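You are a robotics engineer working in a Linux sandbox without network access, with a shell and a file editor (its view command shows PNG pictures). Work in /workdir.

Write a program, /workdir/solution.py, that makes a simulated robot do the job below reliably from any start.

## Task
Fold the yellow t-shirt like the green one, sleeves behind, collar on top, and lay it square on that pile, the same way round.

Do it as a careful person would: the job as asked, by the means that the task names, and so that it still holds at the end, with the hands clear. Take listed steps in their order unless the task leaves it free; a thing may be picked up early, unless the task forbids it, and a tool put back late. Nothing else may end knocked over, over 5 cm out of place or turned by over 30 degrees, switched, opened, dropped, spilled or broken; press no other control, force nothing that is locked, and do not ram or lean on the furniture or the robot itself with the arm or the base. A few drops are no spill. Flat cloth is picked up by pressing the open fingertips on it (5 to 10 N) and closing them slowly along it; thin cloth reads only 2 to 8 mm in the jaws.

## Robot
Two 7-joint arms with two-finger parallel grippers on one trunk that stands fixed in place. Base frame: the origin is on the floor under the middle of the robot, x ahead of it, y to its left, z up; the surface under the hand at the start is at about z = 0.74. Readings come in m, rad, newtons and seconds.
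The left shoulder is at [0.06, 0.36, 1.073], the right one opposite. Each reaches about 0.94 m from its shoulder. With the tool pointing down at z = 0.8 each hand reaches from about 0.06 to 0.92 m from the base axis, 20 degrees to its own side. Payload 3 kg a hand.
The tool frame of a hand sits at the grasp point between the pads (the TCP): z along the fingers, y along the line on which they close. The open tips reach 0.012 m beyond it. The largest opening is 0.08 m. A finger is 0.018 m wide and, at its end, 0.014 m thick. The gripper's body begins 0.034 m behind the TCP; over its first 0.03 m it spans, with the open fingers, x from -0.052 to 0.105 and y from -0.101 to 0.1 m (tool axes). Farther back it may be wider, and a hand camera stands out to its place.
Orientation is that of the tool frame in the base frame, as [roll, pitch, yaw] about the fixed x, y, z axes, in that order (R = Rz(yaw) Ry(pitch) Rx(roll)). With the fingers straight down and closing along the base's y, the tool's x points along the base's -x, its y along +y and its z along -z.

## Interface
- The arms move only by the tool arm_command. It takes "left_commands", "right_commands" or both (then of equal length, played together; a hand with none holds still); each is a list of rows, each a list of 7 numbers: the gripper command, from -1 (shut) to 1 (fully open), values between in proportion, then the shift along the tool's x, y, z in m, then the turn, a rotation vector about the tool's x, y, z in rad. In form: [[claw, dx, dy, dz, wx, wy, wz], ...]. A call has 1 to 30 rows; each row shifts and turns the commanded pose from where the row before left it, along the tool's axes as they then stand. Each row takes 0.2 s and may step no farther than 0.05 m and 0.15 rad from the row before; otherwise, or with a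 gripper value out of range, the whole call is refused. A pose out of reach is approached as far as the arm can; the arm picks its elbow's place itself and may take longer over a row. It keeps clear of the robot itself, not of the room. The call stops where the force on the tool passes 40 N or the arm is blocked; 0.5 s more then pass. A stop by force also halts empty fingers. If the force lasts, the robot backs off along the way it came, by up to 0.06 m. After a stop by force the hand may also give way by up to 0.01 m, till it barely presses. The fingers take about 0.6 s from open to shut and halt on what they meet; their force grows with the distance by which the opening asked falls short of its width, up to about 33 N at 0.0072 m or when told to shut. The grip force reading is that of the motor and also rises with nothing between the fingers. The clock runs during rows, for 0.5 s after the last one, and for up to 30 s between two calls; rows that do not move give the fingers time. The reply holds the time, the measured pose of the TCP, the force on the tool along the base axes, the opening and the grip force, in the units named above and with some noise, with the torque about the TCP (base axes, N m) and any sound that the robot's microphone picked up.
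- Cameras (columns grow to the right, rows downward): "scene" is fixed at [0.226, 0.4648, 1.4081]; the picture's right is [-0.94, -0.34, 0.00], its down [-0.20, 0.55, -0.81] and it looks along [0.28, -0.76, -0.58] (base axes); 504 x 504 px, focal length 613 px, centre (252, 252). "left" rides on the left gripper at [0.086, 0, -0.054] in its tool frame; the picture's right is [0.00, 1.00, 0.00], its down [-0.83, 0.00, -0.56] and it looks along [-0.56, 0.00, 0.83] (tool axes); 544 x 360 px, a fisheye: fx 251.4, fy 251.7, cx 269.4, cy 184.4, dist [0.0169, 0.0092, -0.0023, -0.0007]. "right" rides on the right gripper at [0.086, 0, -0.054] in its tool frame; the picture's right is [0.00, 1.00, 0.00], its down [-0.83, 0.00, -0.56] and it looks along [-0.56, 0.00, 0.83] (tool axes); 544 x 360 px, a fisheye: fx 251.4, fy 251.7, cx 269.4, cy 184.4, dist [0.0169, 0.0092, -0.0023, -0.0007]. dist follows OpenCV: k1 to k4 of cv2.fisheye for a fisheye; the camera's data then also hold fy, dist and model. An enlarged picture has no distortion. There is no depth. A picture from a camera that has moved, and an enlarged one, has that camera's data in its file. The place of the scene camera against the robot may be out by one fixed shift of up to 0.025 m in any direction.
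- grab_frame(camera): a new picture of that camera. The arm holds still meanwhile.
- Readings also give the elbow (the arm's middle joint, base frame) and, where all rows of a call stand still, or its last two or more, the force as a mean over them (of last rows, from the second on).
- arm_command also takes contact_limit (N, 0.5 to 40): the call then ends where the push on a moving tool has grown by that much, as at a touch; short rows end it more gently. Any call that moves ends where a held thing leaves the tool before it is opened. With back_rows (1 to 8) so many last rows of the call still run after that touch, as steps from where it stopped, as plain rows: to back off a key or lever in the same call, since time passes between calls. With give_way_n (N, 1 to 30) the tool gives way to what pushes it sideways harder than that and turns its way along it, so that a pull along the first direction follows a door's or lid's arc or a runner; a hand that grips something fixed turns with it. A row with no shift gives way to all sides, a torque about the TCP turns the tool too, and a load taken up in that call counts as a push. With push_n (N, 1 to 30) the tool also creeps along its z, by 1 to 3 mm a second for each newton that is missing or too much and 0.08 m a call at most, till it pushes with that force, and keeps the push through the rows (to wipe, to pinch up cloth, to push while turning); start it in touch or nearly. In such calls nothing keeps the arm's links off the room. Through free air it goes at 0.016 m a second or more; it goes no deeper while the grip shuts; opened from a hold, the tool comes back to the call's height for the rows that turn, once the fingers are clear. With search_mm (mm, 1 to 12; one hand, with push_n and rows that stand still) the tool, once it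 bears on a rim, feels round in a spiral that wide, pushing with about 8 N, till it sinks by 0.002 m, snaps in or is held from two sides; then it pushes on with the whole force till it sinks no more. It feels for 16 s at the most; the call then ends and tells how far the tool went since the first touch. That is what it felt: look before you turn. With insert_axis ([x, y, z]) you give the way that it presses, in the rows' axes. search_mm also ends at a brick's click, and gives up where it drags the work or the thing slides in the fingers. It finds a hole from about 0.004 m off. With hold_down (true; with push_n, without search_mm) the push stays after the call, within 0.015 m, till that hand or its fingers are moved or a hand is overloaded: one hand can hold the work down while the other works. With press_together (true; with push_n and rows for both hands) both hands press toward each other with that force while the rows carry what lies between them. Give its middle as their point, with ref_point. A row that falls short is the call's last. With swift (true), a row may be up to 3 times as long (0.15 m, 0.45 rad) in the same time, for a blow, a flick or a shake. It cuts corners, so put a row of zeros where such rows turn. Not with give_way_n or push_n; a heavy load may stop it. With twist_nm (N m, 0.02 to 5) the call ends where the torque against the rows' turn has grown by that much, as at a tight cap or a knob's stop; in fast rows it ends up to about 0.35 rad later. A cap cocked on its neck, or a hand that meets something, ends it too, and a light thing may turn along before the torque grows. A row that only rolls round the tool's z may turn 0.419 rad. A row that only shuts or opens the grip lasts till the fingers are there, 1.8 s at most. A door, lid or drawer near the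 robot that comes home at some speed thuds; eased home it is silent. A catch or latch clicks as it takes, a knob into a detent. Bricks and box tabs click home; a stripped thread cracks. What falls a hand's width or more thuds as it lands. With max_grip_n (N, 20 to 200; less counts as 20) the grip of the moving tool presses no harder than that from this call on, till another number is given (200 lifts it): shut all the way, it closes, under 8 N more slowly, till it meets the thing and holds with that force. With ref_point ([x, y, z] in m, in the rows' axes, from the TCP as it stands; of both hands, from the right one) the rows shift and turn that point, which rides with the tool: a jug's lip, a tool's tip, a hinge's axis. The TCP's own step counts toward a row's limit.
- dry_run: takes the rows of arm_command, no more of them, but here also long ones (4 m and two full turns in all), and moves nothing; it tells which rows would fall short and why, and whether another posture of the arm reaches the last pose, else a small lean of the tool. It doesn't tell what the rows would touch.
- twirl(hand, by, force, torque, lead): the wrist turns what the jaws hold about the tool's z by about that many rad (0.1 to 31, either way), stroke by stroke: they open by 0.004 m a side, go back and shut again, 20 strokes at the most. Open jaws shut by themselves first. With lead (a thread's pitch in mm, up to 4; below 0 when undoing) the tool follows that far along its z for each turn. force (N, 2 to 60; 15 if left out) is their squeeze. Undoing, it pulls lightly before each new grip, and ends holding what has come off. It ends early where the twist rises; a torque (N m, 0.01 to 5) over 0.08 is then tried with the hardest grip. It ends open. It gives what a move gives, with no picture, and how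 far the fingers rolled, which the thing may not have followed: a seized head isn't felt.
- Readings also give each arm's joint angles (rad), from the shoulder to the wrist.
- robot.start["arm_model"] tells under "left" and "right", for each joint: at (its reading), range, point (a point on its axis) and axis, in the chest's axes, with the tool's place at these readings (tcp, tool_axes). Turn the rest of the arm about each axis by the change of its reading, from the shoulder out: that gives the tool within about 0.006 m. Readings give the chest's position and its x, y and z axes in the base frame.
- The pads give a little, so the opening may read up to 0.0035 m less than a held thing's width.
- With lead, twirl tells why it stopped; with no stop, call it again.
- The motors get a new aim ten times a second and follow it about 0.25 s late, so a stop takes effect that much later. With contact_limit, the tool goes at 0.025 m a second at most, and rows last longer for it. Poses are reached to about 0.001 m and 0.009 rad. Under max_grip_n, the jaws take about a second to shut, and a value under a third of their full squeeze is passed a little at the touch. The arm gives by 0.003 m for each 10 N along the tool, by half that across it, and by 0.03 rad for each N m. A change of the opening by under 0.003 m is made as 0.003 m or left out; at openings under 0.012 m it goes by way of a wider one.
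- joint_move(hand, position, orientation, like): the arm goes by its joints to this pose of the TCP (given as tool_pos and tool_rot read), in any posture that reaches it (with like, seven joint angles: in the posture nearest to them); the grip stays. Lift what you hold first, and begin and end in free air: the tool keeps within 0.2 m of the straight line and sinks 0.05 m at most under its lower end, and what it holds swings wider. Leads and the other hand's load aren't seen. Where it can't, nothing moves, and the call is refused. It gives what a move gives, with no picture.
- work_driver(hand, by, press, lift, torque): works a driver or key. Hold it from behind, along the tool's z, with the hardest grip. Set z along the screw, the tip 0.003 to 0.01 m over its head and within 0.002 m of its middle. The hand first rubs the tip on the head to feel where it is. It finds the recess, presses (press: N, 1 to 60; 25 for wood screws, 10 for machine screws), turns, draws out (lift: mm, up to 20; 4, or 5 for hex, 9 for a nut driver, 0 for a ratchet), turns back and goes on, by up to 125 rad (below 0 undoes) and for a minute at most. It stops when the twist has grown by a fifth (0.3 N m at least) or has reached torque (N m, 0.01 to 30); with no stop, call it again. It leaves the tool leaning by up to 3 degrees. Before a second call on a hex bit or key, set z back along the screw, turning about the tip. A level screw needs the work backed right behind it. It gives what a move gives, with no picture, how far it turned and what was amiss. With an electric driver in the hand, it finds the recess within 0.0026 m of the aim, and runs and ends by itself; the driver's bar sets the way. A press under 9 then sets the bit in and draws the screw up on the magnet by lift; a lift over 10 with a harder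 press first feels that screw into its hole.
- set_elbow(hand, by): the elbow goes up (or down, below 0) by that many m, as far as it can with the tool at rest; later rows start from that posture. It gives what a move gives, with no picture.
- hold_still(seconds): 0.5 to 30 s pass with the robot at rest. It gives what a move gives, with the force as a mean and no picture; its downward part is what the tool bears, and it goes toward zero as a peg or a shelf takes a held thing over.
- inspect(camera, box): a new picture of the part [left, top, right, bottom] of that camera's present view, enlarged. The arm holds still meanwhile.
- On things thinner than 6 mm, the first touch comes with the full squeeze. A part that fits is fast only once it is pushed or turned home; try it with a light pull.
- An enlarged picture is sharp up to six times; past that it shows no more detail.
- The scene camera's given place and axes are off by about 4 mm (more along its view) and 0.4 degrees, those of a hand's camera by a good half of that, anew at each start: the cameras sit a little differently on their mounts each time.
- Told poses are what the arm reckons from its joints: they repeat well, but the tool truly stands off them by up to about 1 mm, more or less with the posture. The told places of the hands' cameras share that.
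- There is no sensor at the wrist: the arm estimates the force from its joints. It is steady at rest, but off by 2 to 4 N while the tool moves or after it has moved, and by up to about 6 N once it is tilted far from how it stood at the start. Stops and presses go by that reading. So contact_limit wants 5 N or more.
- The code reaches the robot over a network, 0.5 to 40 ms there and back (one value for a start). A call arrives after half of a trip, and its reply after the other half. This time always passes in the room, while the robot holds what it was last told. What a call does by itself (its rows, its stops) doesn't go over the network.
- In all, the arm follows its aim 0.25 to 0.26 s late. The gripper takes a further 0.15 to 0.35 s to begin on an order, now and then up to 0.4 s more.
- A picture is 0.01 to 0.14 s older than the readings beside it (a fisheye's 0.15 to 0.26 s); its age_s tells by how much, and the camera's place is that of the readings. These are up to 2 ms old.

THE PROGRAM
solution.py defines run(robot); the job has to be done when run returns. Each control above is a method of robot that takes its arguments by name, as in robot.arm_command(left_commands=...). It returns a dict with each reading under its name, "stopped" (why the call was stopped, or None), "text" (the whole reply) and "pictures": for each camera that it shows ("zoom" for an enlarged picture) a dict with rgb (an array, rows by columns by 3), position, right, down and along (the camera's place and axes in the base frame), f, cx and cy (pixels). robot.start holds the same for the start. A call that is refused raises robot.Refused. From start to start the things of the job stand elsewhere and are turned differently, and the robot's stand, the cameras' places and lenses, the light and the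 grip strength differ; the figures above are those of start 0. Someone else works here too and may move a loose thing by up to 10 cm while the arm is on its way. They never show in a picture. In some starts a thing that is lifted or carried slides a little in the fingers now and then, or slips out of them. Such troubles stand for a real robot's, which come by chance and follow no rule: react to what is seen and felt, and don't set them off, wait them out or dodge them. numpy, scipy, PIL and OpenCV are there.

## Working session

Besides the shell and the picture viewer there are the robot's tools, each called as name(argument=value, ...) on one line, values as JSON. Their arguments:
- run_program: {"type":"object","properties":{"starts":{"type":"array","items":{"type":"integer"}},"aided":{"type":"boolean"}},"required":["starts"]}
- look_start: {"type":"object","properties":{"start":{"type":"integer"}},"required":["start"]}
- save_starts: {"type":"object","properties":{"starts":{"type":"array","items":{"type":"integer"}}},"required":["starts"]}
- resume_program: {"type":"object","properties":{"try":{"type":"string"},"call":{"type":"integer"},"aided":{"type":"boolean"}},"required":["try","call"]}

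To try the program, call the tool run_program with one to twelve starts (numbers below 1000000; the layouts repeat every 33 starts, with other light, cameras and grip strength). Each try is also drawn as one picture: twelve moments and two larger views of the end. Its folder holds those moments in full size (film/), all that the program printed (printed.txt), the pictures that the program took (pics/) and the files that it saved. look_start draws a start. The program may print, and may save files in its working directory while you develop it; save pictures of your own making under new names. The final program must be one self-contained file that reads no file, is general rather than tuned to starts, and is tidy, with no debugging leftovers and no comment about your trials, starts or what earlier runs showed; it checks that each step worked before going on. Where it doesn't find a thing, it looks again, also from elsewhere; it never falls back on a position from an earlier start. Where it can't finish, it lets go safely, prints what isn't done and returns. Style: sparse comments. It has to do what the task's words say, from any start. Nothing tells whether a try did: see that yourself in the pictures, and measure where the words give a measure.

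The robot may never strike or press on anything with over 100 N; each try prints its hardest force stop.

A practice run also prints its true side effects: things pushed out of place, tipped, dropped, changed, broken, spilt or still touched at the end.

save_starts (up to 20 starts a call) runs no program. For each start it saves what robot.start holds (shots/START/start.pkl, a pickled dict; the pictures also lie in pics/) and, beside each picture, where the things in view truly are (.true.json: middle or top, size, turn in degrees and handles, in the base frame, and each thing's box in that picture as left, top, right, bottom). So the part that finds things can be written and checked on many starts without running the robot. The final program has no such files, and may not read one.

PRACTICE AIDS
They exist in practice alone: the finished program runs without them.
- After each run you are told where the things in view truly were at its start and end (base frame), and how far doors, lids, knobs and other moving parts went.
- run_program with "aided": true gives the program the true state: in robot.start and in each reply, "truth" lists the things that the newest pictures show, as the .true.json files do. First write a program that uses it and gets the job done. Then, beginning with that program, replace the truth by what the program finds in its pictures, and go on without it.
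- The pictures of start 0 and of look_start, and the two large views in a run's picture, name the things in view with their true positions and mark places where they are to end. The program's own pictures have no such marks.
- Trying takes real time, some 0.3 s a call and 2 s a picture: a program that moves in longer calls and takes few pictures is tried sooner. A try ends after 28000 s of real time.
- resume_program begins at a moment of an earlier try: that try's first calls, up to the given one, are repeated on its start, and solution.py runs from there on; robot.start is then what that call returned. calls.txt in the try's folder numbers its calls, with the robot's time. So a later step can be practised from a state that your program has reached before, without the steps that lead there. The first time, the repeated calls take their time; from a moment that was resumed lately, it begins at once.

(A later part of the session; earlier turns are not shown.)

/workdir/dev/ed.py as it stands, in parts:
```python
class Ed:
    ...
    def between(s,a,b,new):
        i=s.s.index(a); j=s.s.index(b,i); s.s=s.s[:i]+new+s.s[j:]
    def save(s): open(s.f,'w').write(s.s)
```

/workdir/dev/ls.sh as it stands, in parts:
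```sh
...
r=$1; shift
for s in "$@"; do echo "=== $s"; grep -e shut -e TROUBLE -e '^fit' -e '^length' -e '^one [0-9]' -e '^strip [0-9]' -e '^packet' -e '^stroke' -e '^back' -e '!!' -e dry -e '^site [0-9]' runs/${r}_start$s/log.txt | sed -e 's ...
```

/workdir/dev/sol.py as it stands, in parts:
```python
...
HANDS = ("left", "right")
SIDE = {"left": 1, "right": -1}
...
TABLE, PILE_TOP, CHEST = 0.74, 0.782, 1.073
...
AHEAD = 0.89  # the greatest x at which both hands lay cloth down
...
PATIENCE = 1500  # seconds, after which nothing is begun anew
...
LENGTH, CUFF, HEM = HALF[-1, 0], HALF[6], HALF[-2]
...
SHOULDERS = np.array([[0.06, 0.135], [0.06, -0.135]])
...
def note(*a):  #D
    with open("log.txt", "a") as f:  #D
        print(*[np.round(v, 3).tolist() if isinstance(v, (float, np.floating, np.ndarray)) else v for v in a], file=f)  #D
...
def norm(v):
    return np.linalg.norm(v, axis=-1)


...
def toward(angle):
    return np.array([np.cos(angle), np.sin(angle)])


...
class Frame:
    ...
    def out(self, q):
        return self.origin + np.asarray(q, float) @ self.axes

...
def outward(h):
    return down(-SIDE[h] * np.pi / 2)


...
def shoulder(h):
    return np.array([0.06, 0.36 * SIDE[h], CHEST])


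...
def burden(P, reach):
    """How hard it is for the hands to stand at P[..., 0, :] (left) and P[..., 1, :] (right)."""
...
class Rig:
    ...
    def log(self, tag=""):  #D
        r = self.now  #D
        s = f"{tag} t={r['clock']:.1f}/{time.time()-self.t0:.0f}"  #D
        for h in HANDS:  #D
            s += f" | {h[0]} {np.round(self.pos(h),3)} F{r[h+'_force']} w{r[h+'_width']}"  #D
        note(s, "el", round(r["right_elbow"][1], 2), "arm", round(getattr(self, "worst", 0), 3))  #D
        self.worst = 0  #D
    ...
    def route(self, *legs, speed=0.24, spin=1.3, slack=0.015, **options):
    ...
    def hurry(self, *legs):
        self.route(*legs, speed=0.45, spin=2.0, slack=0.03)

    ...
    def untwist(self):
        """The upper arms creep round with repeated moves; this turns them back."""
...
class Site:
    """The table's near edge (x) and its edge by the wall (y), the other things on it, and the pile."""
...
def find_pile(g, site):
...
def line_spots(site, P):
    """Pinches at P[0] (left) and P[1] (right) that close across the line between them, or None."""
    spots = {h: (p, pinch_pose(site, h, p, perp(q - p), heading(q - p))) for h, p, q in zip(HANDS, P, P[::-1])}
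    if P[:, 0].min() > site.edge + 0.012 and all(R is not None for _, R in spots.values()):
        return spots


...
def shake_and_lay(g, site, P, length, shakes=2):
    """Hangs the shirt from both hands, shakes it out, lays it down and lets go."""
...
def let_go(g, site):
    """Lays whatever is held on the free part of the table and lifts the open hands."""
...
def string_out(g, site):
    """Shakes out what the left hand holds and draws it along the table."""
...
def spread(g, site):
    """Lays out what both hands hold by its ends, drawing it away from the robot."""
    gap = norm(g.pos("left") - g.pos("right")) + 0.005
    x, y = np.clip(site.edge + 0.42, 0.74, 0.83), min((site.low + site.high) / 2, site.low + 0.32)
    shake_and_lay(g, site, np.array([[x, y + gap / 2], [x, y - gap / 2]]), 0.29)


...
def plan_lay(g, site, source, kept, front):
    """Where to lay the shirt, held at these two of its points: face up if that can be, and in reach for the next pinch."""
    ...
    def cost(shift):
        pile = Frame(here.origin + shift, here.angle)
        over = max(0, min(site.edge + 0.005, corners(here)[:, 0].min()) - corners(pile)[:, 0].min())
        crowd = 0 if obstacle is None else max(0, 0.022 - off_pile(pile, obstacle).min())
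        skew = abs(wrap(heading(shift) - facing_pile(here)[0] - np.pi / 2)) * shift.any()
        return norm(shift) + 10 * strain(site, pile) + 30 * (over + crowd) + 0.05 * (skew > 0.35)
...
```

```bash
cd /workdir; grep -E "^(site [0-9]|fit|TROUBLE|length|  hold|  plan|one|strip|   !!|   impossible|   dry)" runs/042_start117/log.txt | sed -e 's/bare.stray/bs/' | cut -c1-190; python3 -m dev.sv 6 310 042_start117
```

```text
site 0.518 -0.622 0.392 [0.765, -0.386] [0.716, 0.019]
fit top 0.659 [0.926, 0.021] -176.943 hem 0.68 179.488 off [-0.04, -0.017] area 0.126 bs [116.0, 0.0] front False smooth True
length 0.398
length 0.405
fit top 0.309 [0.548, -0.01] 25.992 hem 0.845 179.971 off [-0.413, 0.091] area 0.098 bs [461.0, 35.0] front False smooth False
length 0.416
length 0.434
   !! nip stopped in row 2 (right hand): the force on the tool passed its limit at 40 N (the readings are from after the stop); the commanded pose is now the measured one ['stops so far: 1, 
fit top 0.678 [0.602, 0.225] -43.749 hem 0.385 7.071 off [-0.226, 0.076] area 0.094 bs [421.0, 0.0] front True smooth False
  hold (0, 0.07) [[0.053, 0.12], [0.058, -0.135]]
  plan 1.939 [[0.88, 0.15], [0.88, -0.11]] 0.376 180.0 False
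fit top 0.588 [0.931, 0.034] -177.442 hem 0.579 -179.377 off [-0.034, -0.016] area 0.128 bs [88.0, 0.0] front False smooth True
length 0.401
length 0.369
length 0.421
fit top 0.206 [0.64, 0.082] -1.669 hem -0.059 -149.973 off [-0.429, -0.091] area 0.056 bs [800.0, 6.0] front False smooth False
TROUBLE the cloth slipped out
fit top 0.193 [0.638, 0.088] -0.341 hem -0.021 5.773 off [-0.256, -0.053] area 0.056 bs [803.0, 10.0] front False smooth False
length 0.379
length 0.392
fit top 0.719 [0.585, -0.042] 44.491 hem 0.174 83.917 off [-0.179, 0.116] area 0.092 bs [429.0, 1.0] front False smooth False
  hold (0, 0.07) [[0.047, 0.12], [0.051, -0.12]]
   impossible left hand would fall short: row 5 (row 5: the arm would meet the other arm; short by 0.023 m and 0.0 rad; another posture of the arm reaches the last pose) / right hand would f
   impossible left hand would fall short: row 5, 10 (row 5: the arm would meet the other arm; short by 0.012 m and 0.0 rad; another posture of the arm reaches the last pose) / right hand wou
   impossible left hand would fall short: row 9, 10 (row 9: the arm is stretched; short by 0.015 m and 0.07 rad; no clear posture reaches the last pose from here)
   impossible left hand would fall short: row 9, 10 (row 9: the arm is stretched; short by 0.021 m and 0.087 rad; no clear posture reaches the last pose from here)
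   impossible left hand would fall short: row 5 (row 5: the arm would meet the other arm; short by 0.055 m and 0.0 rad; another posture of the arm reaches the last pose) / right hand would f
  plan 1.293 [[0.912, 0.092], [0.756, -0.095]] 0.376 140.0 True
   dry left hand would fall short: row 4 (row 4: the arm is stretched; short by 0.014 m and 0.0 rad; another posture of the arm reaches the last pose)
   !! [array([0.917, 0.088, 0.855]), array([ 0.758, -0.096,  0.841])] ['left hand out of reach, approached as far as the arm can: row 4 (row 4: the arm is stretched; short by 0.014 m and 0.0
TROUBLE a pose was out of reach
   dry left hand would fall short: row 4, 5, 6 (row 4: joint 2 at its end (1 is at the shoulder); short by 0.014 m and 0.192 rad; another posture of the arm reaches the last pose)
   !! [array([0.908, 0.095, 0.843]), array([ 0.757, -0.096,  0.774])] ['left hand out of reach, approached as far as the arm can: row 4 (row 4: joint 2 at its end (1 is at the shoulder); sho
   !! [array([0.91 , 0.097, 0.883]), array([ 0.757, -0.096,  0.834])] ['the left forearm leant on something, up to 56 N', 'stops so far: 3, the hardest at 40 N', 'stopped in row 1 (left hand
   dry left hand would fall short: row 2, 3, 4 (row 2: joint 2, 4 at its end (1 is at the shoulder); short by 0.004 m and 0.087 rad; no clear posture reaches the last pose from here)
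   !! [array([0.935, 0.126, 0.849]), array([ 0.732, -0.127,  0.773])] ['the left forearm leant on something, up to 28 N', 'stops so far: 4, the hardest at 40 N', 'stopped in row 1 (left hand
   dry left hand would fall short: row 4 (row 4: joint 5, 7 at its end (1 is at the shoulder); short by 0.039 m and 0.209 rad; another posture of the arm reaches the last pose)
   !! [array([0.5 , 0.22, 1.12])] ['left hand out of reach, approached as far as the arm can: row 4 (row 4: joint 5, 7 at its end (1 is at the shoulder); short by 0.039 m and 0.209 rad)', 't
   dry left hand would fall short: row 3, 4, 5, 6, 7 (row 3: joint 5 at its end (1 is at the shoulder); short by 0.048 m and 0.0 rad; another posture of the arm reaches the last pose)
   !! [array([0.5 , 0.22, 1.12])] ['left hand out of reach, approached as far as the arm can: row 3 (row 3: joint 5 at its end (1 is at the shoulder); short by 0.048 m and 0.0 rad)', 'stops 
fit top 0.626 [0.857, -0.022] 132.162 hem 0.157 118.087 off [-0.022, -0.053] area 0.121 bs [138.0, 0.0] front True smooth True
  hold (0, 0.07) [[0.057, 0.135], [0.058, -0.135]]
length 0.426
length 0.413
fit top 0.532 [0.6, 0.198] -35.587 hem 0.434 155.417 off [-0.423, -0.007] area 0.078 bs [547.0, 0.0] front False smooth False
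  hold (0, 0.07) [[0.047, 0.12], [0.049, -0.12]]
  plan 0.535 [[0.83, -0.02], [0.589, -0.062]] 0.376 100.0 True
   dry left hand would fall short: row 10 (row 10: the arm would meet the other arm; short by 0.012 m and 0.0 rad; another posture of the arm reaches the last pose) / right hand would fall s
TROUBLE the arms would meet
fit top 0.522 [0.602, 0.201] -36.325 hem 0.368 2.901 off [-0.229, 0.077] area 0.078 bs [558.0, 0.0] front False smooth False
length 0.45
fit top 0.586 [0.619, 0.18] -40.807 hem 0.318 152.254 off [-0.423, -0.013] area 0.077 bs [575.0, 1.0] front False smooth False
  hold (0, 0.07) [[0.049, 0.12], [0.051, -0.12]]
  plan 0.535 [[0.83, -0.02], [0.589, -0.062]] 0.376 100.0 True
   dry left hand would fall short: row 11 (row 11: the arm would meet the other arm; short by 0.023 m and 0.0 rad; another posture of the arm reaches the last pose) / right hand would fall s
TROUBLE the arms would meet
fit top 0.492 [0.696, 0.245] -55.061 hem -0.033 -87.852 off [-0.192, -0.209] area 0.073 bs [651.0, 4.0] front False smooth False
length 0.417
length 0.44
fit top 0.711 [0.598, 0.225] -43.039 hem 0.389 5.408 off [-0.222, 0.079] area 0.094 bs [424.0, 0.0] front True smooth False
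  hold (0, 0.07) [[0.061, 0.135], [0.062, -0.135]]
  plan 1.937 [[0.88, 0.157], [0.88, -0.117]] 0.376 180.0 False
fit top 0.656 [0.936, 0.019] -179.994 hem 0.793 -179.989 off [-0.029, -0.002] area 0.13 bs [70.0, 0.0] front False smooth True
length 0.385
length 0.36
length 0.412
fit top 0.389 [0.645, 0.21] -44.259 hem 0.08 -150.918 off [-0.289, -0.126] area 0.07 bs [664.0, 23.0] front False smooth False
length 0.473
fit top 0.794 [0.592, -0.079] 45.655 hem 0.239 103.129 off [-0.183, 0.16] area 0.094 bs [408.0, 2.0] front True smooth False
  hold (0, 0.07) [[0.056, 0.135], [0.059, -0.135]]
  plan 1.937 [[0.88, 0.157], [0.88, -0.117]] 0.376 180.0 False
fit top 0.435 [0.906, 0.13] -164.044 hem 0.816 179.29 off [-0.04, 0.01] area 0.126 bs [250.0, 74.0] front False smooth False
length 0.42
length 0.439
fit top 0.673 [0.601, 0.223] -44.234 hem 0.361 5.541 off [-0.178, 0.042] area 0.094 bs [417.0, 0.0] front True smooth False
  hold (0, 0.07) [[0.063, 0.135], [0.056, -0.135]]
  plan 1.937 [[0.88, 0.157], [0.88, -0.117]] 0.376 180.0 False
fit top 0.562 [0.931, 0.031] -179.074 hem 0.609 -179.962 off [-0.032, -0.014] area 0.127 bs [94.0, 1.0] front False smooth True
length 0.405
length 0.407
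```

View /workdir/dev/m1.png

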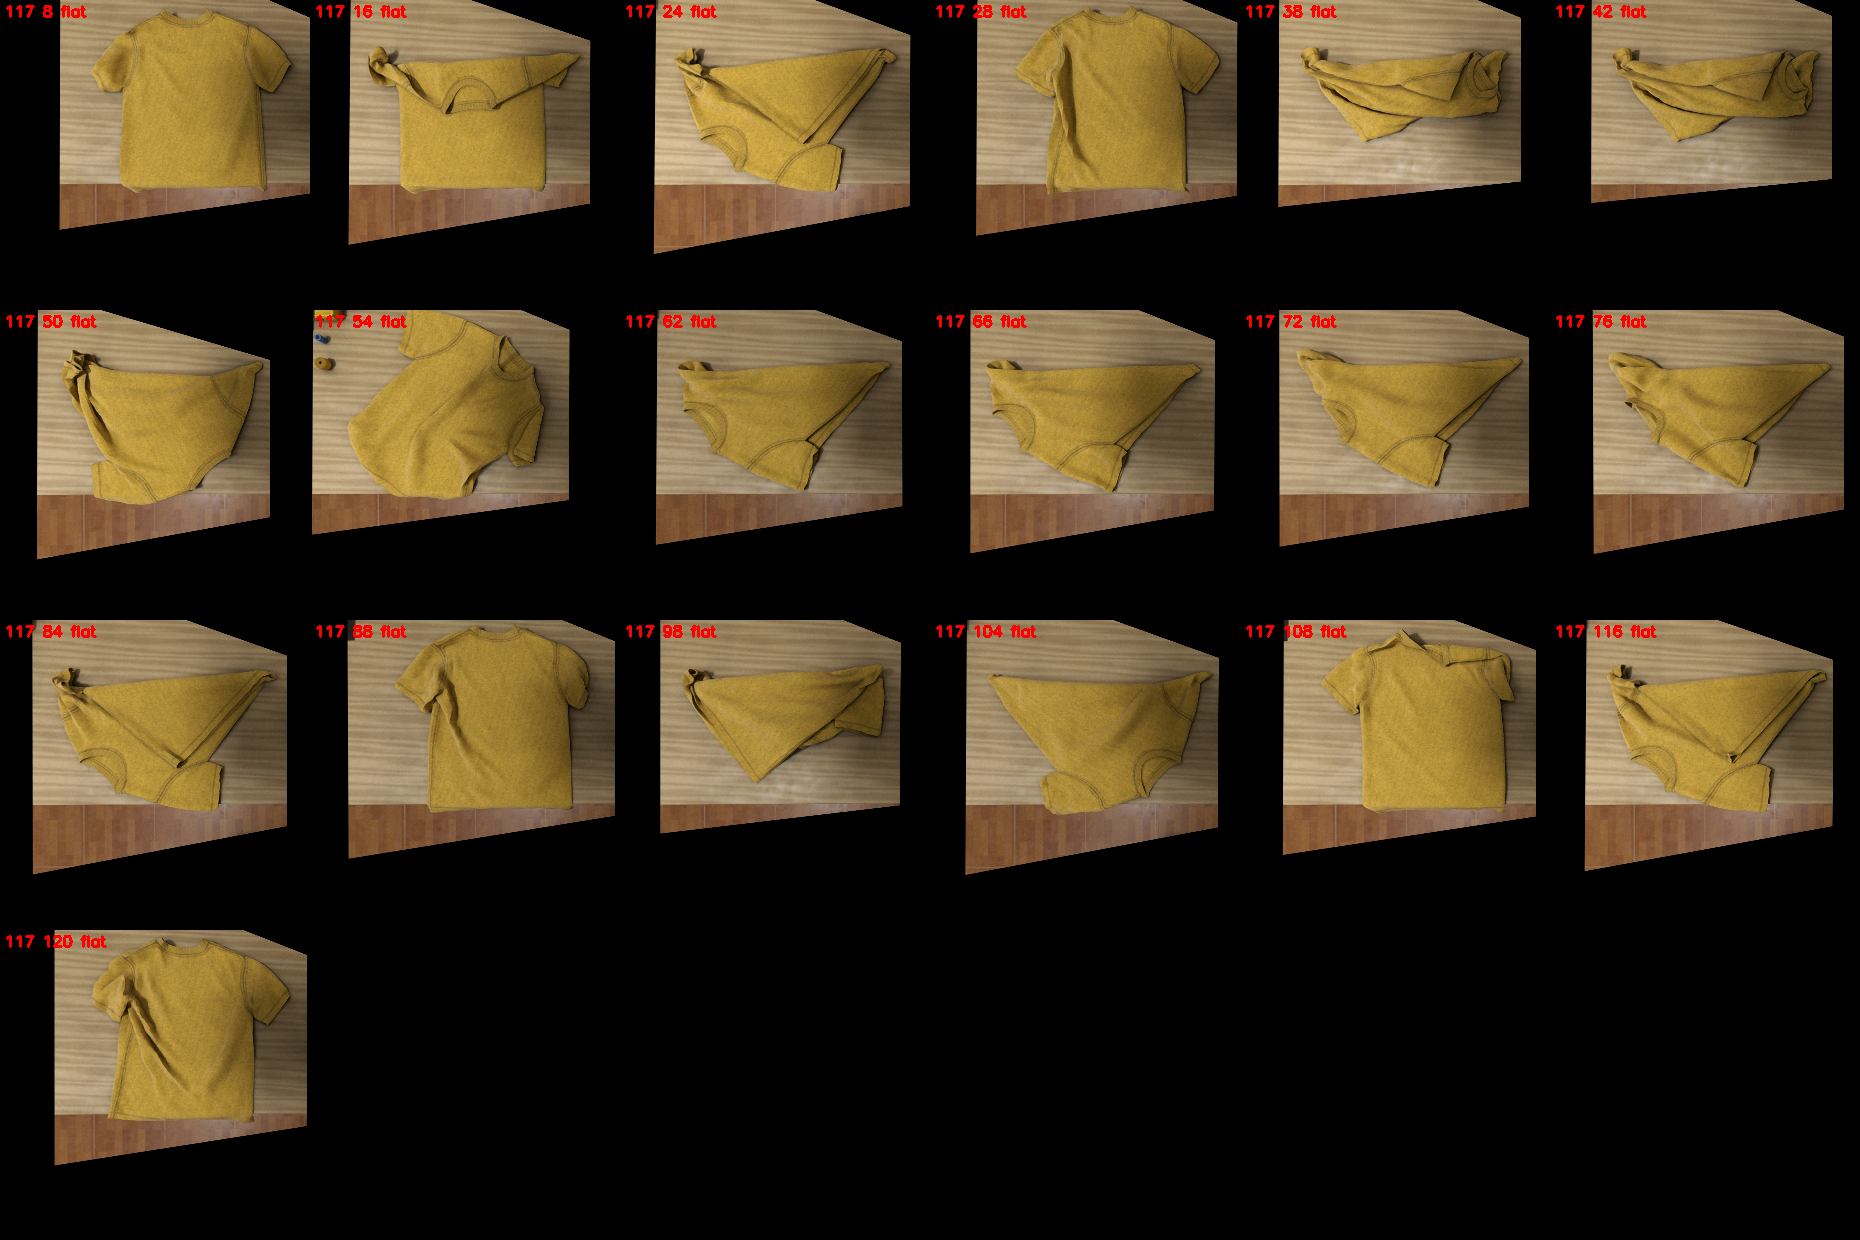

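```bash
cd /workdir; cat > dev/p21.py <<'EOF'
from dev.ed import Ed
e=Ed()
e.rep('''import cv2
import numpy''','''from itertools import count, takewhile

import cv2
import numpy''')
e.rep('PATIENCE = 1500','PATIENCE = 1200')
e.rep('''    tries = iter(range(32))
''','''    tries = takewhile(lambda _: g.now["clock"] < PATIENCE, count())
''')
e.rep('''def unfold(g, site, m, way):
    """What trails farthest behind a held point is a corner; two such corners lie across the shirt.
    Begins at the tip that lies that way, and tells whether the shirt was spread."""''',
'''def unfold(g, site, m, way, lengths=(0.43, 0.39, 0.36)):
    """What trails farthest behind a held point is a corner; two such corners lie across the shirt.
    Begins at the tip that lies that way and changes ends while the trail is shorter than `lengths`.
    Tells whether the shirt was spread."""''')
e.rep('''    for k in range(4):
        string_out(g, site)''','''    for least in (*lengths, 0):
        string_out(g, site)''')
e.rep('''> (0.43, 0.39, 0.36, 0.3)[k]:''','''> least:''')
e.rep('''        # A corner that has hung free lies nearest to the robot.
        way = toward(3.5 if fanned else 2.1 * attempt - 0.1)
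        if hem_open and site.edge > AHEAD - LENGTH and hem.axis[0] * (1 if front else -1) > 0.7:
            # Held so and laid face up, the shirt would overhang the table; the left hand takes the other side.
            grips, way = [], toward(3.9)
''','')
e.rep('''        grips = []
''','''        if hem_open and site.edge > AHEAD - LENGTH and hem.axis[0] * (1 if front else -1) > 0.7:
            # Held so and laid face up, the shirt would overhang the table; the left hand takes the other side.
            laid, fanned, holds = None, unfold(g, site, m, toward(3.9), ()), []
            continue
        grips = []
''')
e.rep('''            laid, fanned, holds = None, unfold(g, site, m, way), []
''','''            # A corner that has hung free lies nearest to the robot.
            laid, fanned, holds = None, unfold(g, site, m, toward(3.5 if fanned else 2.1 * attempt - 0.1)), []
''')
e.rep('''    top = TABLE + abs(length) + 0.05
    rise = [pair(centre + k * (middle - centre), z, facing + k * (final - facing), gap + k * (taut - gap))''',
'''    top, aloft = TABLE + abs(length) + 0.05, np.clip(final, -1.05, 1.05)
    rise = [pair(centre + k * (middle - centre), z, facing + k * (aloft - facing), gap + k * (taut - gap))''')
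e.rep('''pair(middle + ahead * toward(final), top + up, final, taut - slack)''','''pair(middle + ahead * toward(aloft), top + up, aloft, taut - slack)''')
e.rep('''            k = cost.argmin()
''','''            cost += 9 * (norm(end - [shoulder(h)[:2] for h in HANDS]).max(1) > 0.882)
            k = cost.argmin()
''')
e.save()
EOF
python3 -m dev.p21
cat > dev/rigid5.py <<'EOF'


def run(robot):
    global check_hold, pair
    g = Rig(robot)
    site = Site(g)
    find_pile(g, site)
    check_hold = lambda *a: None
    real = pair
    for origin, angle, t in (([0.585, -0.042], 44.5, 0.12), ([0.6, 0.198], -36, 0.12), ([0.585, -0.06], 44.5, 0.135), ([0.8, -0.07], 100, 0.135)):
        try:
            F = Frame(origin, np.radians(angle))
            Q = np.array([[0.05, t], [0.05, -t]])
            Q = min(Q, Q[::-1], key=lambda order: burden(F.out(order), 0.79))
            note("=====", origin, angle, t)
            g.hurry({h: ([0.6, 0.05 + SIDE[h] * 0.17, 1.17], outward(h), 1.0) for h in HANDS})
            g.untwist()
            spots = line_spots(site, F.out(Q))
            if spots is None:
                note("no spots"); continue
            kept = np.c_[SHOULDERS[:, 0], np.sign(Q[:, 1]) * (t + 0.002)]
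            pair = real
            P, length, a, up = plan_lay(g, site, F.out(Q), kept, angle > 90)
            g.hurry({h: ([*p, 0.9], R, -0.1) for h, (p, R) in spots.items()})
            g.route({h: ([*p, 0.83],) for h, (p, R) in spots.items()}, slack=0.03)
            pair = lambda c, z, *a, **k: real(c, max(z, 0.83), *a, **k)
            shake_and_lay(g, site, P, length, 1)
            note(g.now["left_joint angles"], g.now["right_joint angles"])
        except Trouble as e:
            note("TROUBLE", e)
            let_go(g, site)
    g.log("end")
EOF
cat dev/sol.py dev/rigid5.py > solution.py; python3 -m dev.t14
```

```text
edge 0.518
sh left holds +t, front True   plan 1.937 [[0.88, 0.157], [0.88, -0.117]] 0.376 180.0 False
      crease [[0.542, -0.061], [0.898, -0.066]] minx 0.504
sh left holds +t, front False   plan 0.621 [[0.844, -0.017], [0.575, -0.065]] 0.376 100.0 True
      crease [[0.571, 0.278], [0.628, -0.074]] minx 0.457
hem left holds +t, front True   plan 1.59 [[0.536, 0.141], [0.811, 0.092]] 0.423 80.0 True
      crease [[0.589, 0.106], [0.523, -0.244]] minx 0.385
hem left holds +t, front False   plan 1.309 [[0.784, 0.401], [0.509, 0.352]] -0.423 100.0 True
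      crease [[0.571, 0.338], [0.628, -0.014]] minx 0.457
edge 0.48
sh left holds +t, front True   plan 1.17 [[0.88, 0.157], [0.88, -0.117]] 0.376 180.0 False
      crease [[0.542, -0.061], [0.898, -0.066]] minx 0.504
sh left holds +t, front False   plan 0.422 [[0.824, -0.037], [0.555, -0.085]] 0.376 100.0 True
      crease [[0.551, 0.258], [0.608, -0.094]] minx 0.437
hem left holds +t, front True   plan 1.065 [[0.536, 0.141], [0.811, 0.092]] 0.423 80.0 True
      crease [[0.589, 0.106], [0.523, -0.244]] minx 0.385
hem left holds +t, front False   plan 0.817 [[0.744, 0.401], [0.469, 0.352]] -0.423 100.0 True
      crease [[0.531, 0.338], [0.588, -0.014]] minx 0.417
edge 0.438
sh left holds +t, front True   plan 1.091 [[0.86, 0.157], [0.86, -0.117]] 0.376 180.0 False
      crease [[0.522, -0.061], [0.878, -0.066]] minx 0.484
sh left holds +t, front False   plan 0.262 [[0.848, 0.023], [0.591, -0.07]] 0.376 110.0 True
      crease [[0.528, 0.266], [0.645, -0.07]] minx 0.441
hem left holds +t, front True   plan 0.619 [[0.832, 0.211], [0.881, -0.064]] 0.423 10.0 True
      crease [[0.818, 0.149], [0.466, 0.092]] minx 0.431
hem left holds +t, front False   plan 0.333 [[0.724, 0.401], [0.449, 0.352]] -0.423 100.0 True
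      crease [[0.511, 0.338], [0.568, -0.014]] minx 0.397
```

run_program(starts=[18,8,14], aided=true)

```text
start 18: the program ran to its end; ended at 32 s after 34 calls; force stops 0; side effects: none; picture: runs/043_start18/film.png
truly, at the start (base frame, m): yellow t-shirt middle [0.766, -0.124, 0.77], its own corners (two of the hem, then the upper outer ends) [[0.734, -0.106, 0.741], [0.754, -0.051, 0.742], [0.729, -0.084, 0.763], [0.799, -0.13, 0.741]], the middle of its top edge [0.811, -0.067, 0.743], 21% lying open; folded green t-shirt middle [0.75, -0.384, 0.771], turned -100.0 degrees; folded blue t-shirt middle [0.76, -0.387, 0.75], turned -102.0 degrees
truly, at the end (base frame, m): yellow t-shirt middle [0.766, -0.124, 0.77], its own corners (two of the hem, then the upper outer ends) [[0.734, -0.106, 0.741], [0.754, -0.051, 0.742], [0.729, -0.084, 0.763], [0.799, -0.13, 0.741]], the middle of its top edge [0.811, -0.067, 0.743], 21% lying open

start 8: the program ran to its end; ended at 69 s after 60 calls; force stops 0; side effects: none; picture: runs/043_start8/film.png
truly, at the start (base frame, m): yellow t-shirt middle [0.669, -0.003, 0.77], its own corners (two of the hem, then the upper outer ends) [[0.633, 0.003, 0.741], [0.633, 0.062, 0.742], [0.62, 0.022, 0.763], [0.703, 0.003, 0.741]], the middle of its top edge [0.692, 0.065, 0.743], 21% lying open; folded green t-shirt middle [0.599, -0.378, 0.771], turned -101.0 degrees; folded blue t-shirt middle [0.609, -0.38, 0.75], turned -103.0 degrees
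truly, at the end (base frame, m): yellow t-shirt middle [0.669, -0.003, 0.77], its own corners (two of the hem, then the upper outer ends) [[0.633, 0.003, 0.741], [0.633, 0.062, 0.742], [0.62, 0.022, 0.763], [0.703, 0.003, 0.741]], the middle of its top edge [0.692, 0.065, 0.743], 21% lying open

start 14: the program ran to its end; ended at 72 s after 60 calls; force stops 0; side effects: none; picture: runs/043_start14/film.png
truly, at the start (base frame, m): yellow t-shirt middle [0.574, -0.051, 0.77], its own corners (two of the hem, then the upper outer ends) [[0.547, -0.026, 0.741], [0.579, 0.023, 0.742], [0.547, -0.004, 0.763], [0.605, -0.065, 0.741]], the middle of its top edge [0.63, -0.006, 0.743], 21% lying open; folded green t-shirt middle [0.712, -0.358, 0.771], turned -112.0 degrees; folded blue t-shirt middle [0.721, -0.354, 0.75], turned -114.0 degrees
truly, at the end (base frame, m): yellow t-shirt middle [0.574, -0.051, 0.77], its own corners (two of the hem, then the upper outer ends) [[0.547, -0.026, 0.741], [0.579, 0.023, 0.742], [0.547, -0.004, 0.763], [0.605, -0.065, 0.741]], the middle of its top edge [0.63, -0.006, 0.743], 21% lying open
```

```bash
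cd /workdir; for s in 18 8 14; do echo "######## $s"; sed -e 's/ F\[[^]]*\]//g' -e 's/\[ /[/g; s/  */ /g' runs/043_start$s/log.txt | cut -c1-260; done
```

```text
######## 18
site 0.528 -0.628 0.392 [0.765, -0.389] [0.791, -0.116]
 swing [-0.044, 0.19, 0.082, 1.696, -0.012, 1.251, 1.538]
 pile [0.746, -0.382] 171.807 [0.215, 0.178] notch [-0.002, 0.01]
pile [0.751, -0.382] -8.193 wall -0.634 0.0949999988079071 [([0.75, -0.384], -10.0), ([0.76, -0.387], -12.0)]
===== [0.585, -0.042] 44.5 0.12
no spots
===== [0.6, 0.198] -36 0.12
 impossible left hand would fall short: row 8, 9, 10 (row 8: joint 1 at its end (1 is at the shoulder); short by 0.048 m and 0.017 rad; another posture of the arm reaches the last pose)
 impossible left hand would fall short: row 8, 9, 10 (row 8: joint 1 at its end (1 is at the shoulder); short by 0.035 m and 0.017 rad; another posture of the arm reaches the last pose)
 impossible left hand would fall short: row 8, 9, 10 (row 8: joint 1 at its end (1 is at the shoulder); short by 0.021 m and 0.0 rad; another posture of the arm reaches the last pose)
 impossible left hand would fall short: row 7, 8, 9, 10 (row 7: the arm would meet the other arm; short by 0.042 m and 0.157 rad; another posture of the arm reaches the last pose) / right hand would fall short: row
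 impossible left hand would fall short: row 8, 9, 10 (row 8: joint 1 at its end (1 is at the shoulder); short by 0.019 m and 0.0 rad; another posture of the arm reaches the last pose)
 plan 1.476 [[0.892, 0.092], [0.736, -0.095]] 0.376 140.0 True
 hung t=18.9/35 | l [0.556 0.313 1.206] w0.0357 | r [0.397 0.126 1.206] w0.0357 el -0.27 arm -0.479
 laid t=23.1/40 | l [0.884 0.098 0.83 ] w0.0357 | r [0.727 -0.089 0.829] w0.0357 el -0.31 arm -0.421
[0.003, 1.215, 0.663, 0.881, -0.974, 0.749, -1.511] [0.072, 0.881, 0.367, 1.189, -0.024, 1.265, -0.534]
===== [0.585, -0.06] 44.5 0.135
 untwist left [-0.105, -0.028, 0.356, 1.843, 0.003, 1.318, -1.318]
 untwist right [0.309, 0.086, 0.113, 1.709, -0.007, 1.346, -1.143]
no spots
===== [0.8, -0.07] 100 0.135
no spots
end t=32.4/51 | l [0.6 0.22 1.171] w0.0798 | r [0.599 -0.12 1.17 ] w0.0794 el -0.32 arm -0.441
######## 8
site 0.436 -0.534 0.46 [0.607, -0.382] [0.686, 0.009]
 swing [-0.021, -0.026, 0.07, 1.976, 0.002, 1.192, 1.552]
 pile [0.601, -0.373] 168.954 [0.211, 0.178] notch [-0.002, 0.009]
pile [0.606, -0.374] -11.046 wall -0.536 0.1289999932050705 [([0.599, -0.378], -11.0), ([0.609, -0.38], -13.0)]
===== [0.585, -0.042] 44.5 0.12
 impossible left hand would fall short: row 8, 9, 10 (row 8: joint 1 at its end (1 is at the shoulder); short by 0.022 m and 0.0 rad; another posture of the arm reaches the last pose)
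 impossible left hand would fall short: row 8, 9, 10 (row 8: joint 1 at its end (1 is at the shoulder); short by 0.036 m and 0.0 rad; another posture of the arm reaches the last pose)
 plan 0.277 [[0.875, 0.084], [0.688, -0.072]] 0.376 130.0 True
 hung t=17.1/27 | l [0.586 0.3 1.207] w0.0357 | r [0.397 0.144 1.204] w0.0357 el -0.26 arm -0.476
 laid t=22.0/36 | l [0.867 0.092 0.831] w0.0357 | r [0.68 -0.064 0.83 ] w0.0357 el -0.31 arm -0.425
[-0.047, 1.264, 0.899, 0.874, -1.206, 0.965, -1.632] [0.038, 0.716, 0.412, 1.501, 0.017, 1.072, -0.337]
===== [0.6, 0.198] -36 0.12
 untwist left [-0.012, -0.016, 0.269, 1.829, -0.002, 1.328, -1.314]
 untwist right [0.391, 0.089, 0.026, 1.703, 0.0, 1.347, -1.155]
 impossible left hand would fall short: row 8, 9, 10 (row 8: joint 1 at its end (1 is at the shoulder); short by 0.022 m and 0.0 rad; another posture of the arm reaches the last pose)
 impossible left hand would fall short: row 5, 8, 9, 10 (row 5: the arm would meet the other arm; short by 0.008 m and 0.0 rad; another posture of the arm reaches the last pose)
 impossible left hand would fall short: row 8, 9, 10 (row 8: joint 1 at its end (1 is at the shoulder); short by 0.006 m and 0.0 rad; another posture of the arm reaches the last pose)
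 impossible left hand would fall short: row 8, 9, 10 (row 8: joint 1 at its end (1 is at the shoulder); short by 0.067 m and 0.017 rad; another posture of the arm reaches the last pose)
 plan 0.292 [[0.892, 0.152], [0.736, -0.035]] 0.376 140.0 True
 hung t=38.4/64 | l [0.554 0.312 1.206] w0.0357 | r [0.398 0.126 1.205] w0.0364 el -0.27 arm -0.442
 laid t=43.4/74 | l [0.885 0.157 0.83 ] w0.0357 | r [0.728 -0.026 0.831] w0.0364 el -0.26 arm -0.369
[-0.065, 1.19, 0.691, 0.888, -0.963, 0.885, -1.59] [0.283, 0.976, 0.178, 0.974, 0.117, 1.346, -0.52]
===== [0.585, -0.06] 44.5 0.135
 untwist left [-0.328, -0.014, 0.571, 1.827, 0.007, 1.325, -1.335]
 plan 0.256 [[0.848, 0.023], [0.591, -0.07]] 0.376 110.0 True
 hung t=56.0/89 | l [0.68 0.292 1.206] w0.036 | r [0.441 0.157 1.205] w0.0357 el -0.24 arm -0.436
 laid t=61.1/94 | l [0.846 0.036 0.829] w0.036 | r [0.586 -0.059 0.83 ] w0.0357 el -0.31 arm -0.428
[0.223, 1.121, 0.415, 0.901, -0.778, 0.85, -1.943] [-0.031, 0.412, 0.485, 2.033, 0.176, 0.726, -0.061]
===== [0.8, -0.07] 100 0.135
 untwist left [-0.333, -0.017, 0.581, 1.829, 0.01, 1.326, -1.33]
 untwist right [0.29, 0.089, 0.133, 1.71, -0.016, 1.339, -1.147]
no spots
end t=69.3/104 | l [0.6 0.22 1.17] w0.0799 | r [0.601 -0.122 1.167] w0.0796 el -0.32 arm -0.442
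######## 14
site 0.428 -0.532 0.46 [0.722, -0.366] [0.584, -0.047]
 swing [0.021, 0.195, 0.056, 1.689, -0.014, 1.255, 1.583]
 pile [0.706, -0.357] 159.811 [0.214, 0.179] notch [-0.0, 0.01]
pile [0.71, -0.359] -20.189 wall -0.538 0.11699999868869781 [([0.712, -0.358], -22.0), ([0.721, -0.354], -24.0)]
===== [0.585, -0.042] 44.5 0.12
 impossible left hand would fall short: row 8, 9, 10 (row 8: joint 1 at its end (1 is at the shoulder); short by 0.021 m and 0.0 rad; another posture of the arm reaches the last pose)
 impossible left hand would fall short: row 8, 9, 10 (row 8: joint 1 at its end (1 is at the shoulder); short by 0.035 m and 0.0 rad; another posture of the arm reaches the last pose)
 plan 0.249 [[0.875, 0.084], [0.688, -0.072]] 0.376 130.0 True
 hung t=15.5/28 | l [0.585 0.299 1.207] w0.0358 | r [0.396 0.145 1.204] w0.0358 el -0.26 arm -0.488
 laid t=20.7/32 | l [0.868 0.095 0.828] w0.0358 | r [0.681 -0.065 0.83 ] w0.0358 el -0.32 arm -0.434
[-0.037, 1.258, 0.864, 0.866, -1.176, 0.96, -1.641] [-0.026, 0.735, 0.492, 1.504, -0.04, 1.068, -0.3]
===== [0.6, 0.198] -36 0.12
 untwist left [-0.028, -0.024, 0.281, 1.843, 0.003, 1.314, -1.318]
 untwist right [0.298, 0.094, 0.129, 1.698, -0.017, 1.356, -1.14]
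 impossible left hand would fall short: row 8, 9, 10 (row 8: joint 1 at its end (1 is at the shoulder); short by 0.022 m and 0.0 rad; another posture of the arm reaches the last pose)
 impossible left hand would fall short: row 5, 8, 9, 10 (row 5: the arm would meet the other arm; short by 0.009 m and 0.0 rad; another posture of the arm reaches the last pose)
 impossible left hand would fall short: row 8, 9, 10 (row 8: joint 1 at its end (1 is at the shoulder); short by 0.008 m and 0.0 rad; another posture of the arm reaches the last pose)
 impossible left hand would fall short: row 8, 9, 10 (row 8: joint 1 at its end (1 is at the shoulder); short by 0.076 m and 0.0 rad; another posture of the arm reaches the last pose)
 plan 0.264 [[0.892, 0.152], [0.736, -0.035]] 0.376 140.0 True
 hung t=38.1/56 | l [0.557 0.313 1.206] w0.0364 | r [0.4 0.125 1.206] w0.0363 el -0.27 arm -0.444
 laid t=42.5/60 | l [0.883 0.156 0.829] w0.0364 | r [0.726 -0.027 0.828] w0.0363 el -0.26 arm -0.371
[-0.091, 1.199, 0.742, 0.902, -1.007, 0.899, -1.587] [0.278, 0.958, 0.183, 1.012, 0.117, 1.321, -0.51]
===== [0.585, -0.06] 44.5 0.135
 untwist left [-0.002, -0.019, 0.251, 1.841, 0.009, 1.318, -1.323]
 plan 0.232 [[0.848, 0.023], [0.591, -0.07]] 0.376 110.0 True
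 hung t=58.0/77 | l [0.679 0.294 1.205] w0.0362 | r [0.441 0.156 1.207] w0.0358 el -0.24 arm -0.435
 laid t=63.3/85 | l [0.844 0.033 0.83 ] w0.0362 | r [0.587 -0.061 0.829] w0.0358 el -0.32 arm -0.432
[0.244, 1.112, 0.379, 0.906, -0.735, 0.843, -1.957] [-0.038, 0.412, 0.496, 2.039, 0.162, 0.719, -0.052]
===== [0.8, -0.07] 100 0.135
 untwist left [-0.246, -0.016, 0.497, 1.836, 0.005, 1.321, -1.325]
 untwist right [0.347, 0.087, 0.075, 1.703, -0.005, 1.349, -1.143]
no spots
end t=71.7/92 | l [0.6 0.219 1.168] w0.0796 | r [0.6 -0.12 1.17] w0.08 el -0.32 arm -0.443
```

```bash
cd /workdir; cat > dev/p22.py <<'EOF'
from dev.ed import Ed
e=Ed()
e.between('''    def at(back, height, roll=0.0):
        return pair(end - way''','''def shake_and_lay''','''    # Far out to the side, the arms have no room to stand one behind the other.
    top, aloft = TABLE + abs(length) + 0.05, np.clip(final, -0.87, 0.87)

    def at(back, height, roll=0.0, angle=final):
        return pair(end - way * back * toward(final), TABLE + 0.022 + height, angle, taut, way * roll)
    middle = np.clip(end - way * (abs(length) + 0.045) * toward(final), [0.5, site.low + 0.17], [0.6, 0.2])
    rise = [pair(centre + k * (middle - centre), z, facing + k * (aloft - facing), gap + k * (taut - gap))
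            for k, z in ((0.1, 0.86), (0.4, (0.86 + top) / 2), (0.7, top - 0.04), (1, top))]
    shake = [pair(middle + ahead * toward(aloft), top + up, aloft, taut - slack) | {"speed": 0.55}
             for ahead, up, slack in ((0.04, -0.04, 0.06), (-0.03, 0.04, 0))]
    return rise, shake, [at(abs(length) + 0.045, abs(length) + 0.012, 0, aloft), at(0.09, 0.06), at(0.03, 0.008, 0.2), at(0.01, 0, 0.3)]


''')
e.rep('''    way = np.sign(length)

    # Far out''','''    way = np.sign(length)
    # Far out''')
e.rep('np.clip(site.edge + 0.42, 0.74, 0.83)','np.interp(site.edge, [0.32, 0.41, 0.53], [0.74, 0.83, 0.87])')
e.save()
EOF
python3 -m dev.p22; sed -i 's/(\[0.585, -0.042\], 44.5, 0.12), (\[0.6, 0.198\], -36, 0.12), (\[0.585, -0.06\], 44.5, 0.135), (\[0.8, -0.07\], 100, 0.135)/([0.625, -0.042], 44.5, 0.12), ([0.64, 0.198], -36, 0.12), ([0.625, -0.06], 44.5, 0.135), ([0.64, 0.22], -44, 0.11)/' dev/rigid5.py; cat dev/sol.py dev/rigid5.py > solution.py; sed -n '/^def lay_path/,/^def check_hold/p' dev/sol.py
```

```text
def lay_path(site, start, P, length):
    """The legs that lift the cloth from `start`, shake it, and draw it down to P so that it trails behind by `length`."""
    centre, facing, gap = stance(start)
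    end, final, taut = stance(P)
    way = np.sign(length)
    # Far out to the side, the arms have no room to stand one behind the other.
    top, aloft = TABLE + abs(length) + 0.05, np.clip(final, -0.87, 0.87)

    def at(back, height, roll=0.0, angle=final):
        return pair(end - way * back * toward(final), TABLE + 0.022 + height, angle, taut, way * roll)
    middle = np.clip(end - way * (abs(length) + 0.045) * toward(final), [0.5, site.low + 0.17], [0.6, 0.2])
    rise = [pair(centre + k * (middle - centre), z, facing + k * (aloft - facing), gap + k * (taut - gap))
            for k, z in ((0.1, 0.86), (0.4, (0.86 + top) / 2), (0.7, top - 0.04), (1, top))]
    shake = [pair(middle + ahead * toward(aloft), top + up, aloft, taut - slack) | {"speed": 0.55}
             for ahead, up, slack in ((0.04, -0.04, 0.06), (-0.03, 0.04, 0))]
    return rise, shake, [at(abs(length) + 0.045, abs(length) + 0.012, 0, aloft), at(0.09, 0.06), at(0.03, 0.008, 0.2), at(0.01, 0, 0.3)]


def shake_and_lay(g, site, P, length, shakes=2):
    """Hangs the shirt from both hands, shakes it out, lays it down and lets go."""
    rise, shake, lay = lay_path(site, np.array([g.pos(h)[:2] for h in HANDS]), P, length)
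    g.route(*rise, *shake * shakes, speed=0.3, spin=1.6, slack=0.04)
    g.log("  hung")  #D
    check_hold(g, HANDS)
    g.route(lay[0], {"rows": 2}, *lay[1:], slack=0.04)
    g.log("  laid")  #D
    ahead = toward(stance(P)[1])
    site.shirt = P.mean(0) - length / 2 * ahead
    release(g, HANDS, 0.015 * np.sign(length) * ahead)


def check_hold(g, hands):
```

run_program(starts=[18,8,14,32], aided=true)

```text
start 18: the program ran to its end; ended at 113 s after 103 calls; force stops 0; side effects: none; picture: runs/044_start18/film.png
truly, at the start (base frame, m): yellow t-shirt middle [0.766, -0.124, 0.77], its own corners (two of the hem, then the upper outer ends) [[0.734, -0.106, 0.741], [0.754, -0.051, 0.742], [0.729, -0.084, 0.763], [0.799, -0.13, 0.741]], the middle of its top edge [0.811, -0.067, 0.743], 21% lying open; folded green t-shirt middle [0.75, -0.384, 0.771], turned -100.0 degrees; folded blue t-shirt middle [0.76, -0.387, 0.75], turned -102.0 degrees
truly, at the end (base frame, m): yellow t-shirt middle [0.767, -0.124, 0.77], its own corners (two of the hem, then the upper outer ends) [[0.734, -0.106, 0.742], [0.754, -0.051, 0.742], [0.729, -0.084, 0.763], [0.8, -0.13, 0.741]], the middle of its top edge [0.811, -0.067, 0.742], 21% lying open; folded green t-shirt middle [0.75, -0.384, 0.771], turned -100.0 degrees; folded blue t-shirt middle [0.76, -0.387, 0.75], turned -102.0 degrees; scrap tray middle [0.968, 0.425, 0.751], turned -90.0 degrees

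start 8: the program ran to its end; ended at 85 s after 69 calls; force stops 0; side effects: none; picture: runs/044_start8/film.png
truly, at the start (base frame, m): yellow t-shirt middle [0.669, -0.003, 0.77], its own corners (two of the hem, then the upper outer ends) [[0.633, 0.003, 0.741], [0.633, 0.062, 0.742], [0.62, 0.022, 0.763], [0.703, 0.003, 0.741]], the middle of its top edge [0.692, 0.065, 0.743], 21% lying open; folded green t-shirt middle [0.599, -0.378, 0.771], turned -101.0 degrees; folded blue t-shirt middle [0.609, -0.38, 0.75], turned -103.0 degrees
truly, at the end (base frame, m): yellow t-shirt middle [0.669, -0.003, 0.77], its own corners (two of the hem, then the upper outer ends) [[0.633, 0.003, 0.742], [0.633, 0.061, 0.742], [0.62, 0.022, 0.763], [0.703, 0.003, 0.741]], the middle of its top edge [0.692, 0.065, 0.743], 21% lying open; folded green t-shirt middle [0.599, -0.378, 0.771], turned -101.0 degrees; folded blue t-shirt middle [0.609, -0.38, 0.75], turned -103.0 degrees

start 14: the program ran to its end; ended at 82 s after 69 calls; force stops 0; side effects: none; picture: runs/044_start14/film.png
truly, at the start (base frame, m): yellow t-shirt middle [0.574, -0.051, 0.77], its own corners (two of the hem, then the upper outer ends) [[0.547, -0.026, 0.741], [0.579, 0.023, 0.742], [0.547, -0.004, 0.763], [0.605, -0.065, 0.741]], the middle of its top edge [0.63, -0.006, 0.743], 21% lying open; folded green t-shirt middle [0.712, -0.358, 0.771], turned -112.0 degrees; folded blue t-shirt middle [0.721, -0.354, 0.75], turned -114.0 degrees
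truly, at the end (base frame, m): yellow t-shirt middle [0.574, -0.051, 0.77], its own corners (two of the hem, then the upper outer ends) [[0.547, -0.026, 0.741], [0.579, 0.023, 0.742], [0.547, -0.004, 0.763], [0.605, -0.065, 0.741]], the middle of its top edge [0.63, -0.006, 0.743], 21% lying open; folded green t-shirt middle [0.712, -0.358, 0.771], turned -112.0 degrees; folded blue t-shirt middle [0.721, -0.354, 0.75], turned -114.0 degrees

start 32: the program ran to its end; ended at 81 s after 70 calls; force stops 0; side effects: none; picture: runs/044_start32/film.png
truly, at the start (base frame, m): yellow t-shirt middle [0.599, -0.217, 0.77], its own corners (two of the hem, then the upper outer ends) [[0.568, -0.198, 0.741], [0.589, -0.144, 0.742], [0.563, -0.176, 0.763], [0.633, -0.224, 0.741]], the middle of its top edge [0.646, -0.162, 0.743], 21% lying open; folded green t-shirt middle [0.589, -0.455, 0.771], turned -67.0 degrees; folded blue t-shirt middle [0.596, -0.448, 0.75], turned -69.0 degrees
truly, at the end (base frame, m): yellow t-shirt middle [0.599, -0.217, 0.77], its own corners (two of the hem, then the upper outer ends) [[0.568, -0.198, 0.741], [0.589, -0.144, 0.742], [0.563, -0.176, 0.763], [0.633, -0.224, 0.741]], the middle of its top edge [0.646, -0.162, 0.743], 21% lying open; folded green t-shirt middle [0.589, -0.455, 0.771], turned -67.0 degrees; folded blue t-shirt middle [0.596, -0.448, 0.75], turned -69.0 degrees; scrap tray middle [0.818, 0.425, 0.751], turned -90.0 degrees
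```

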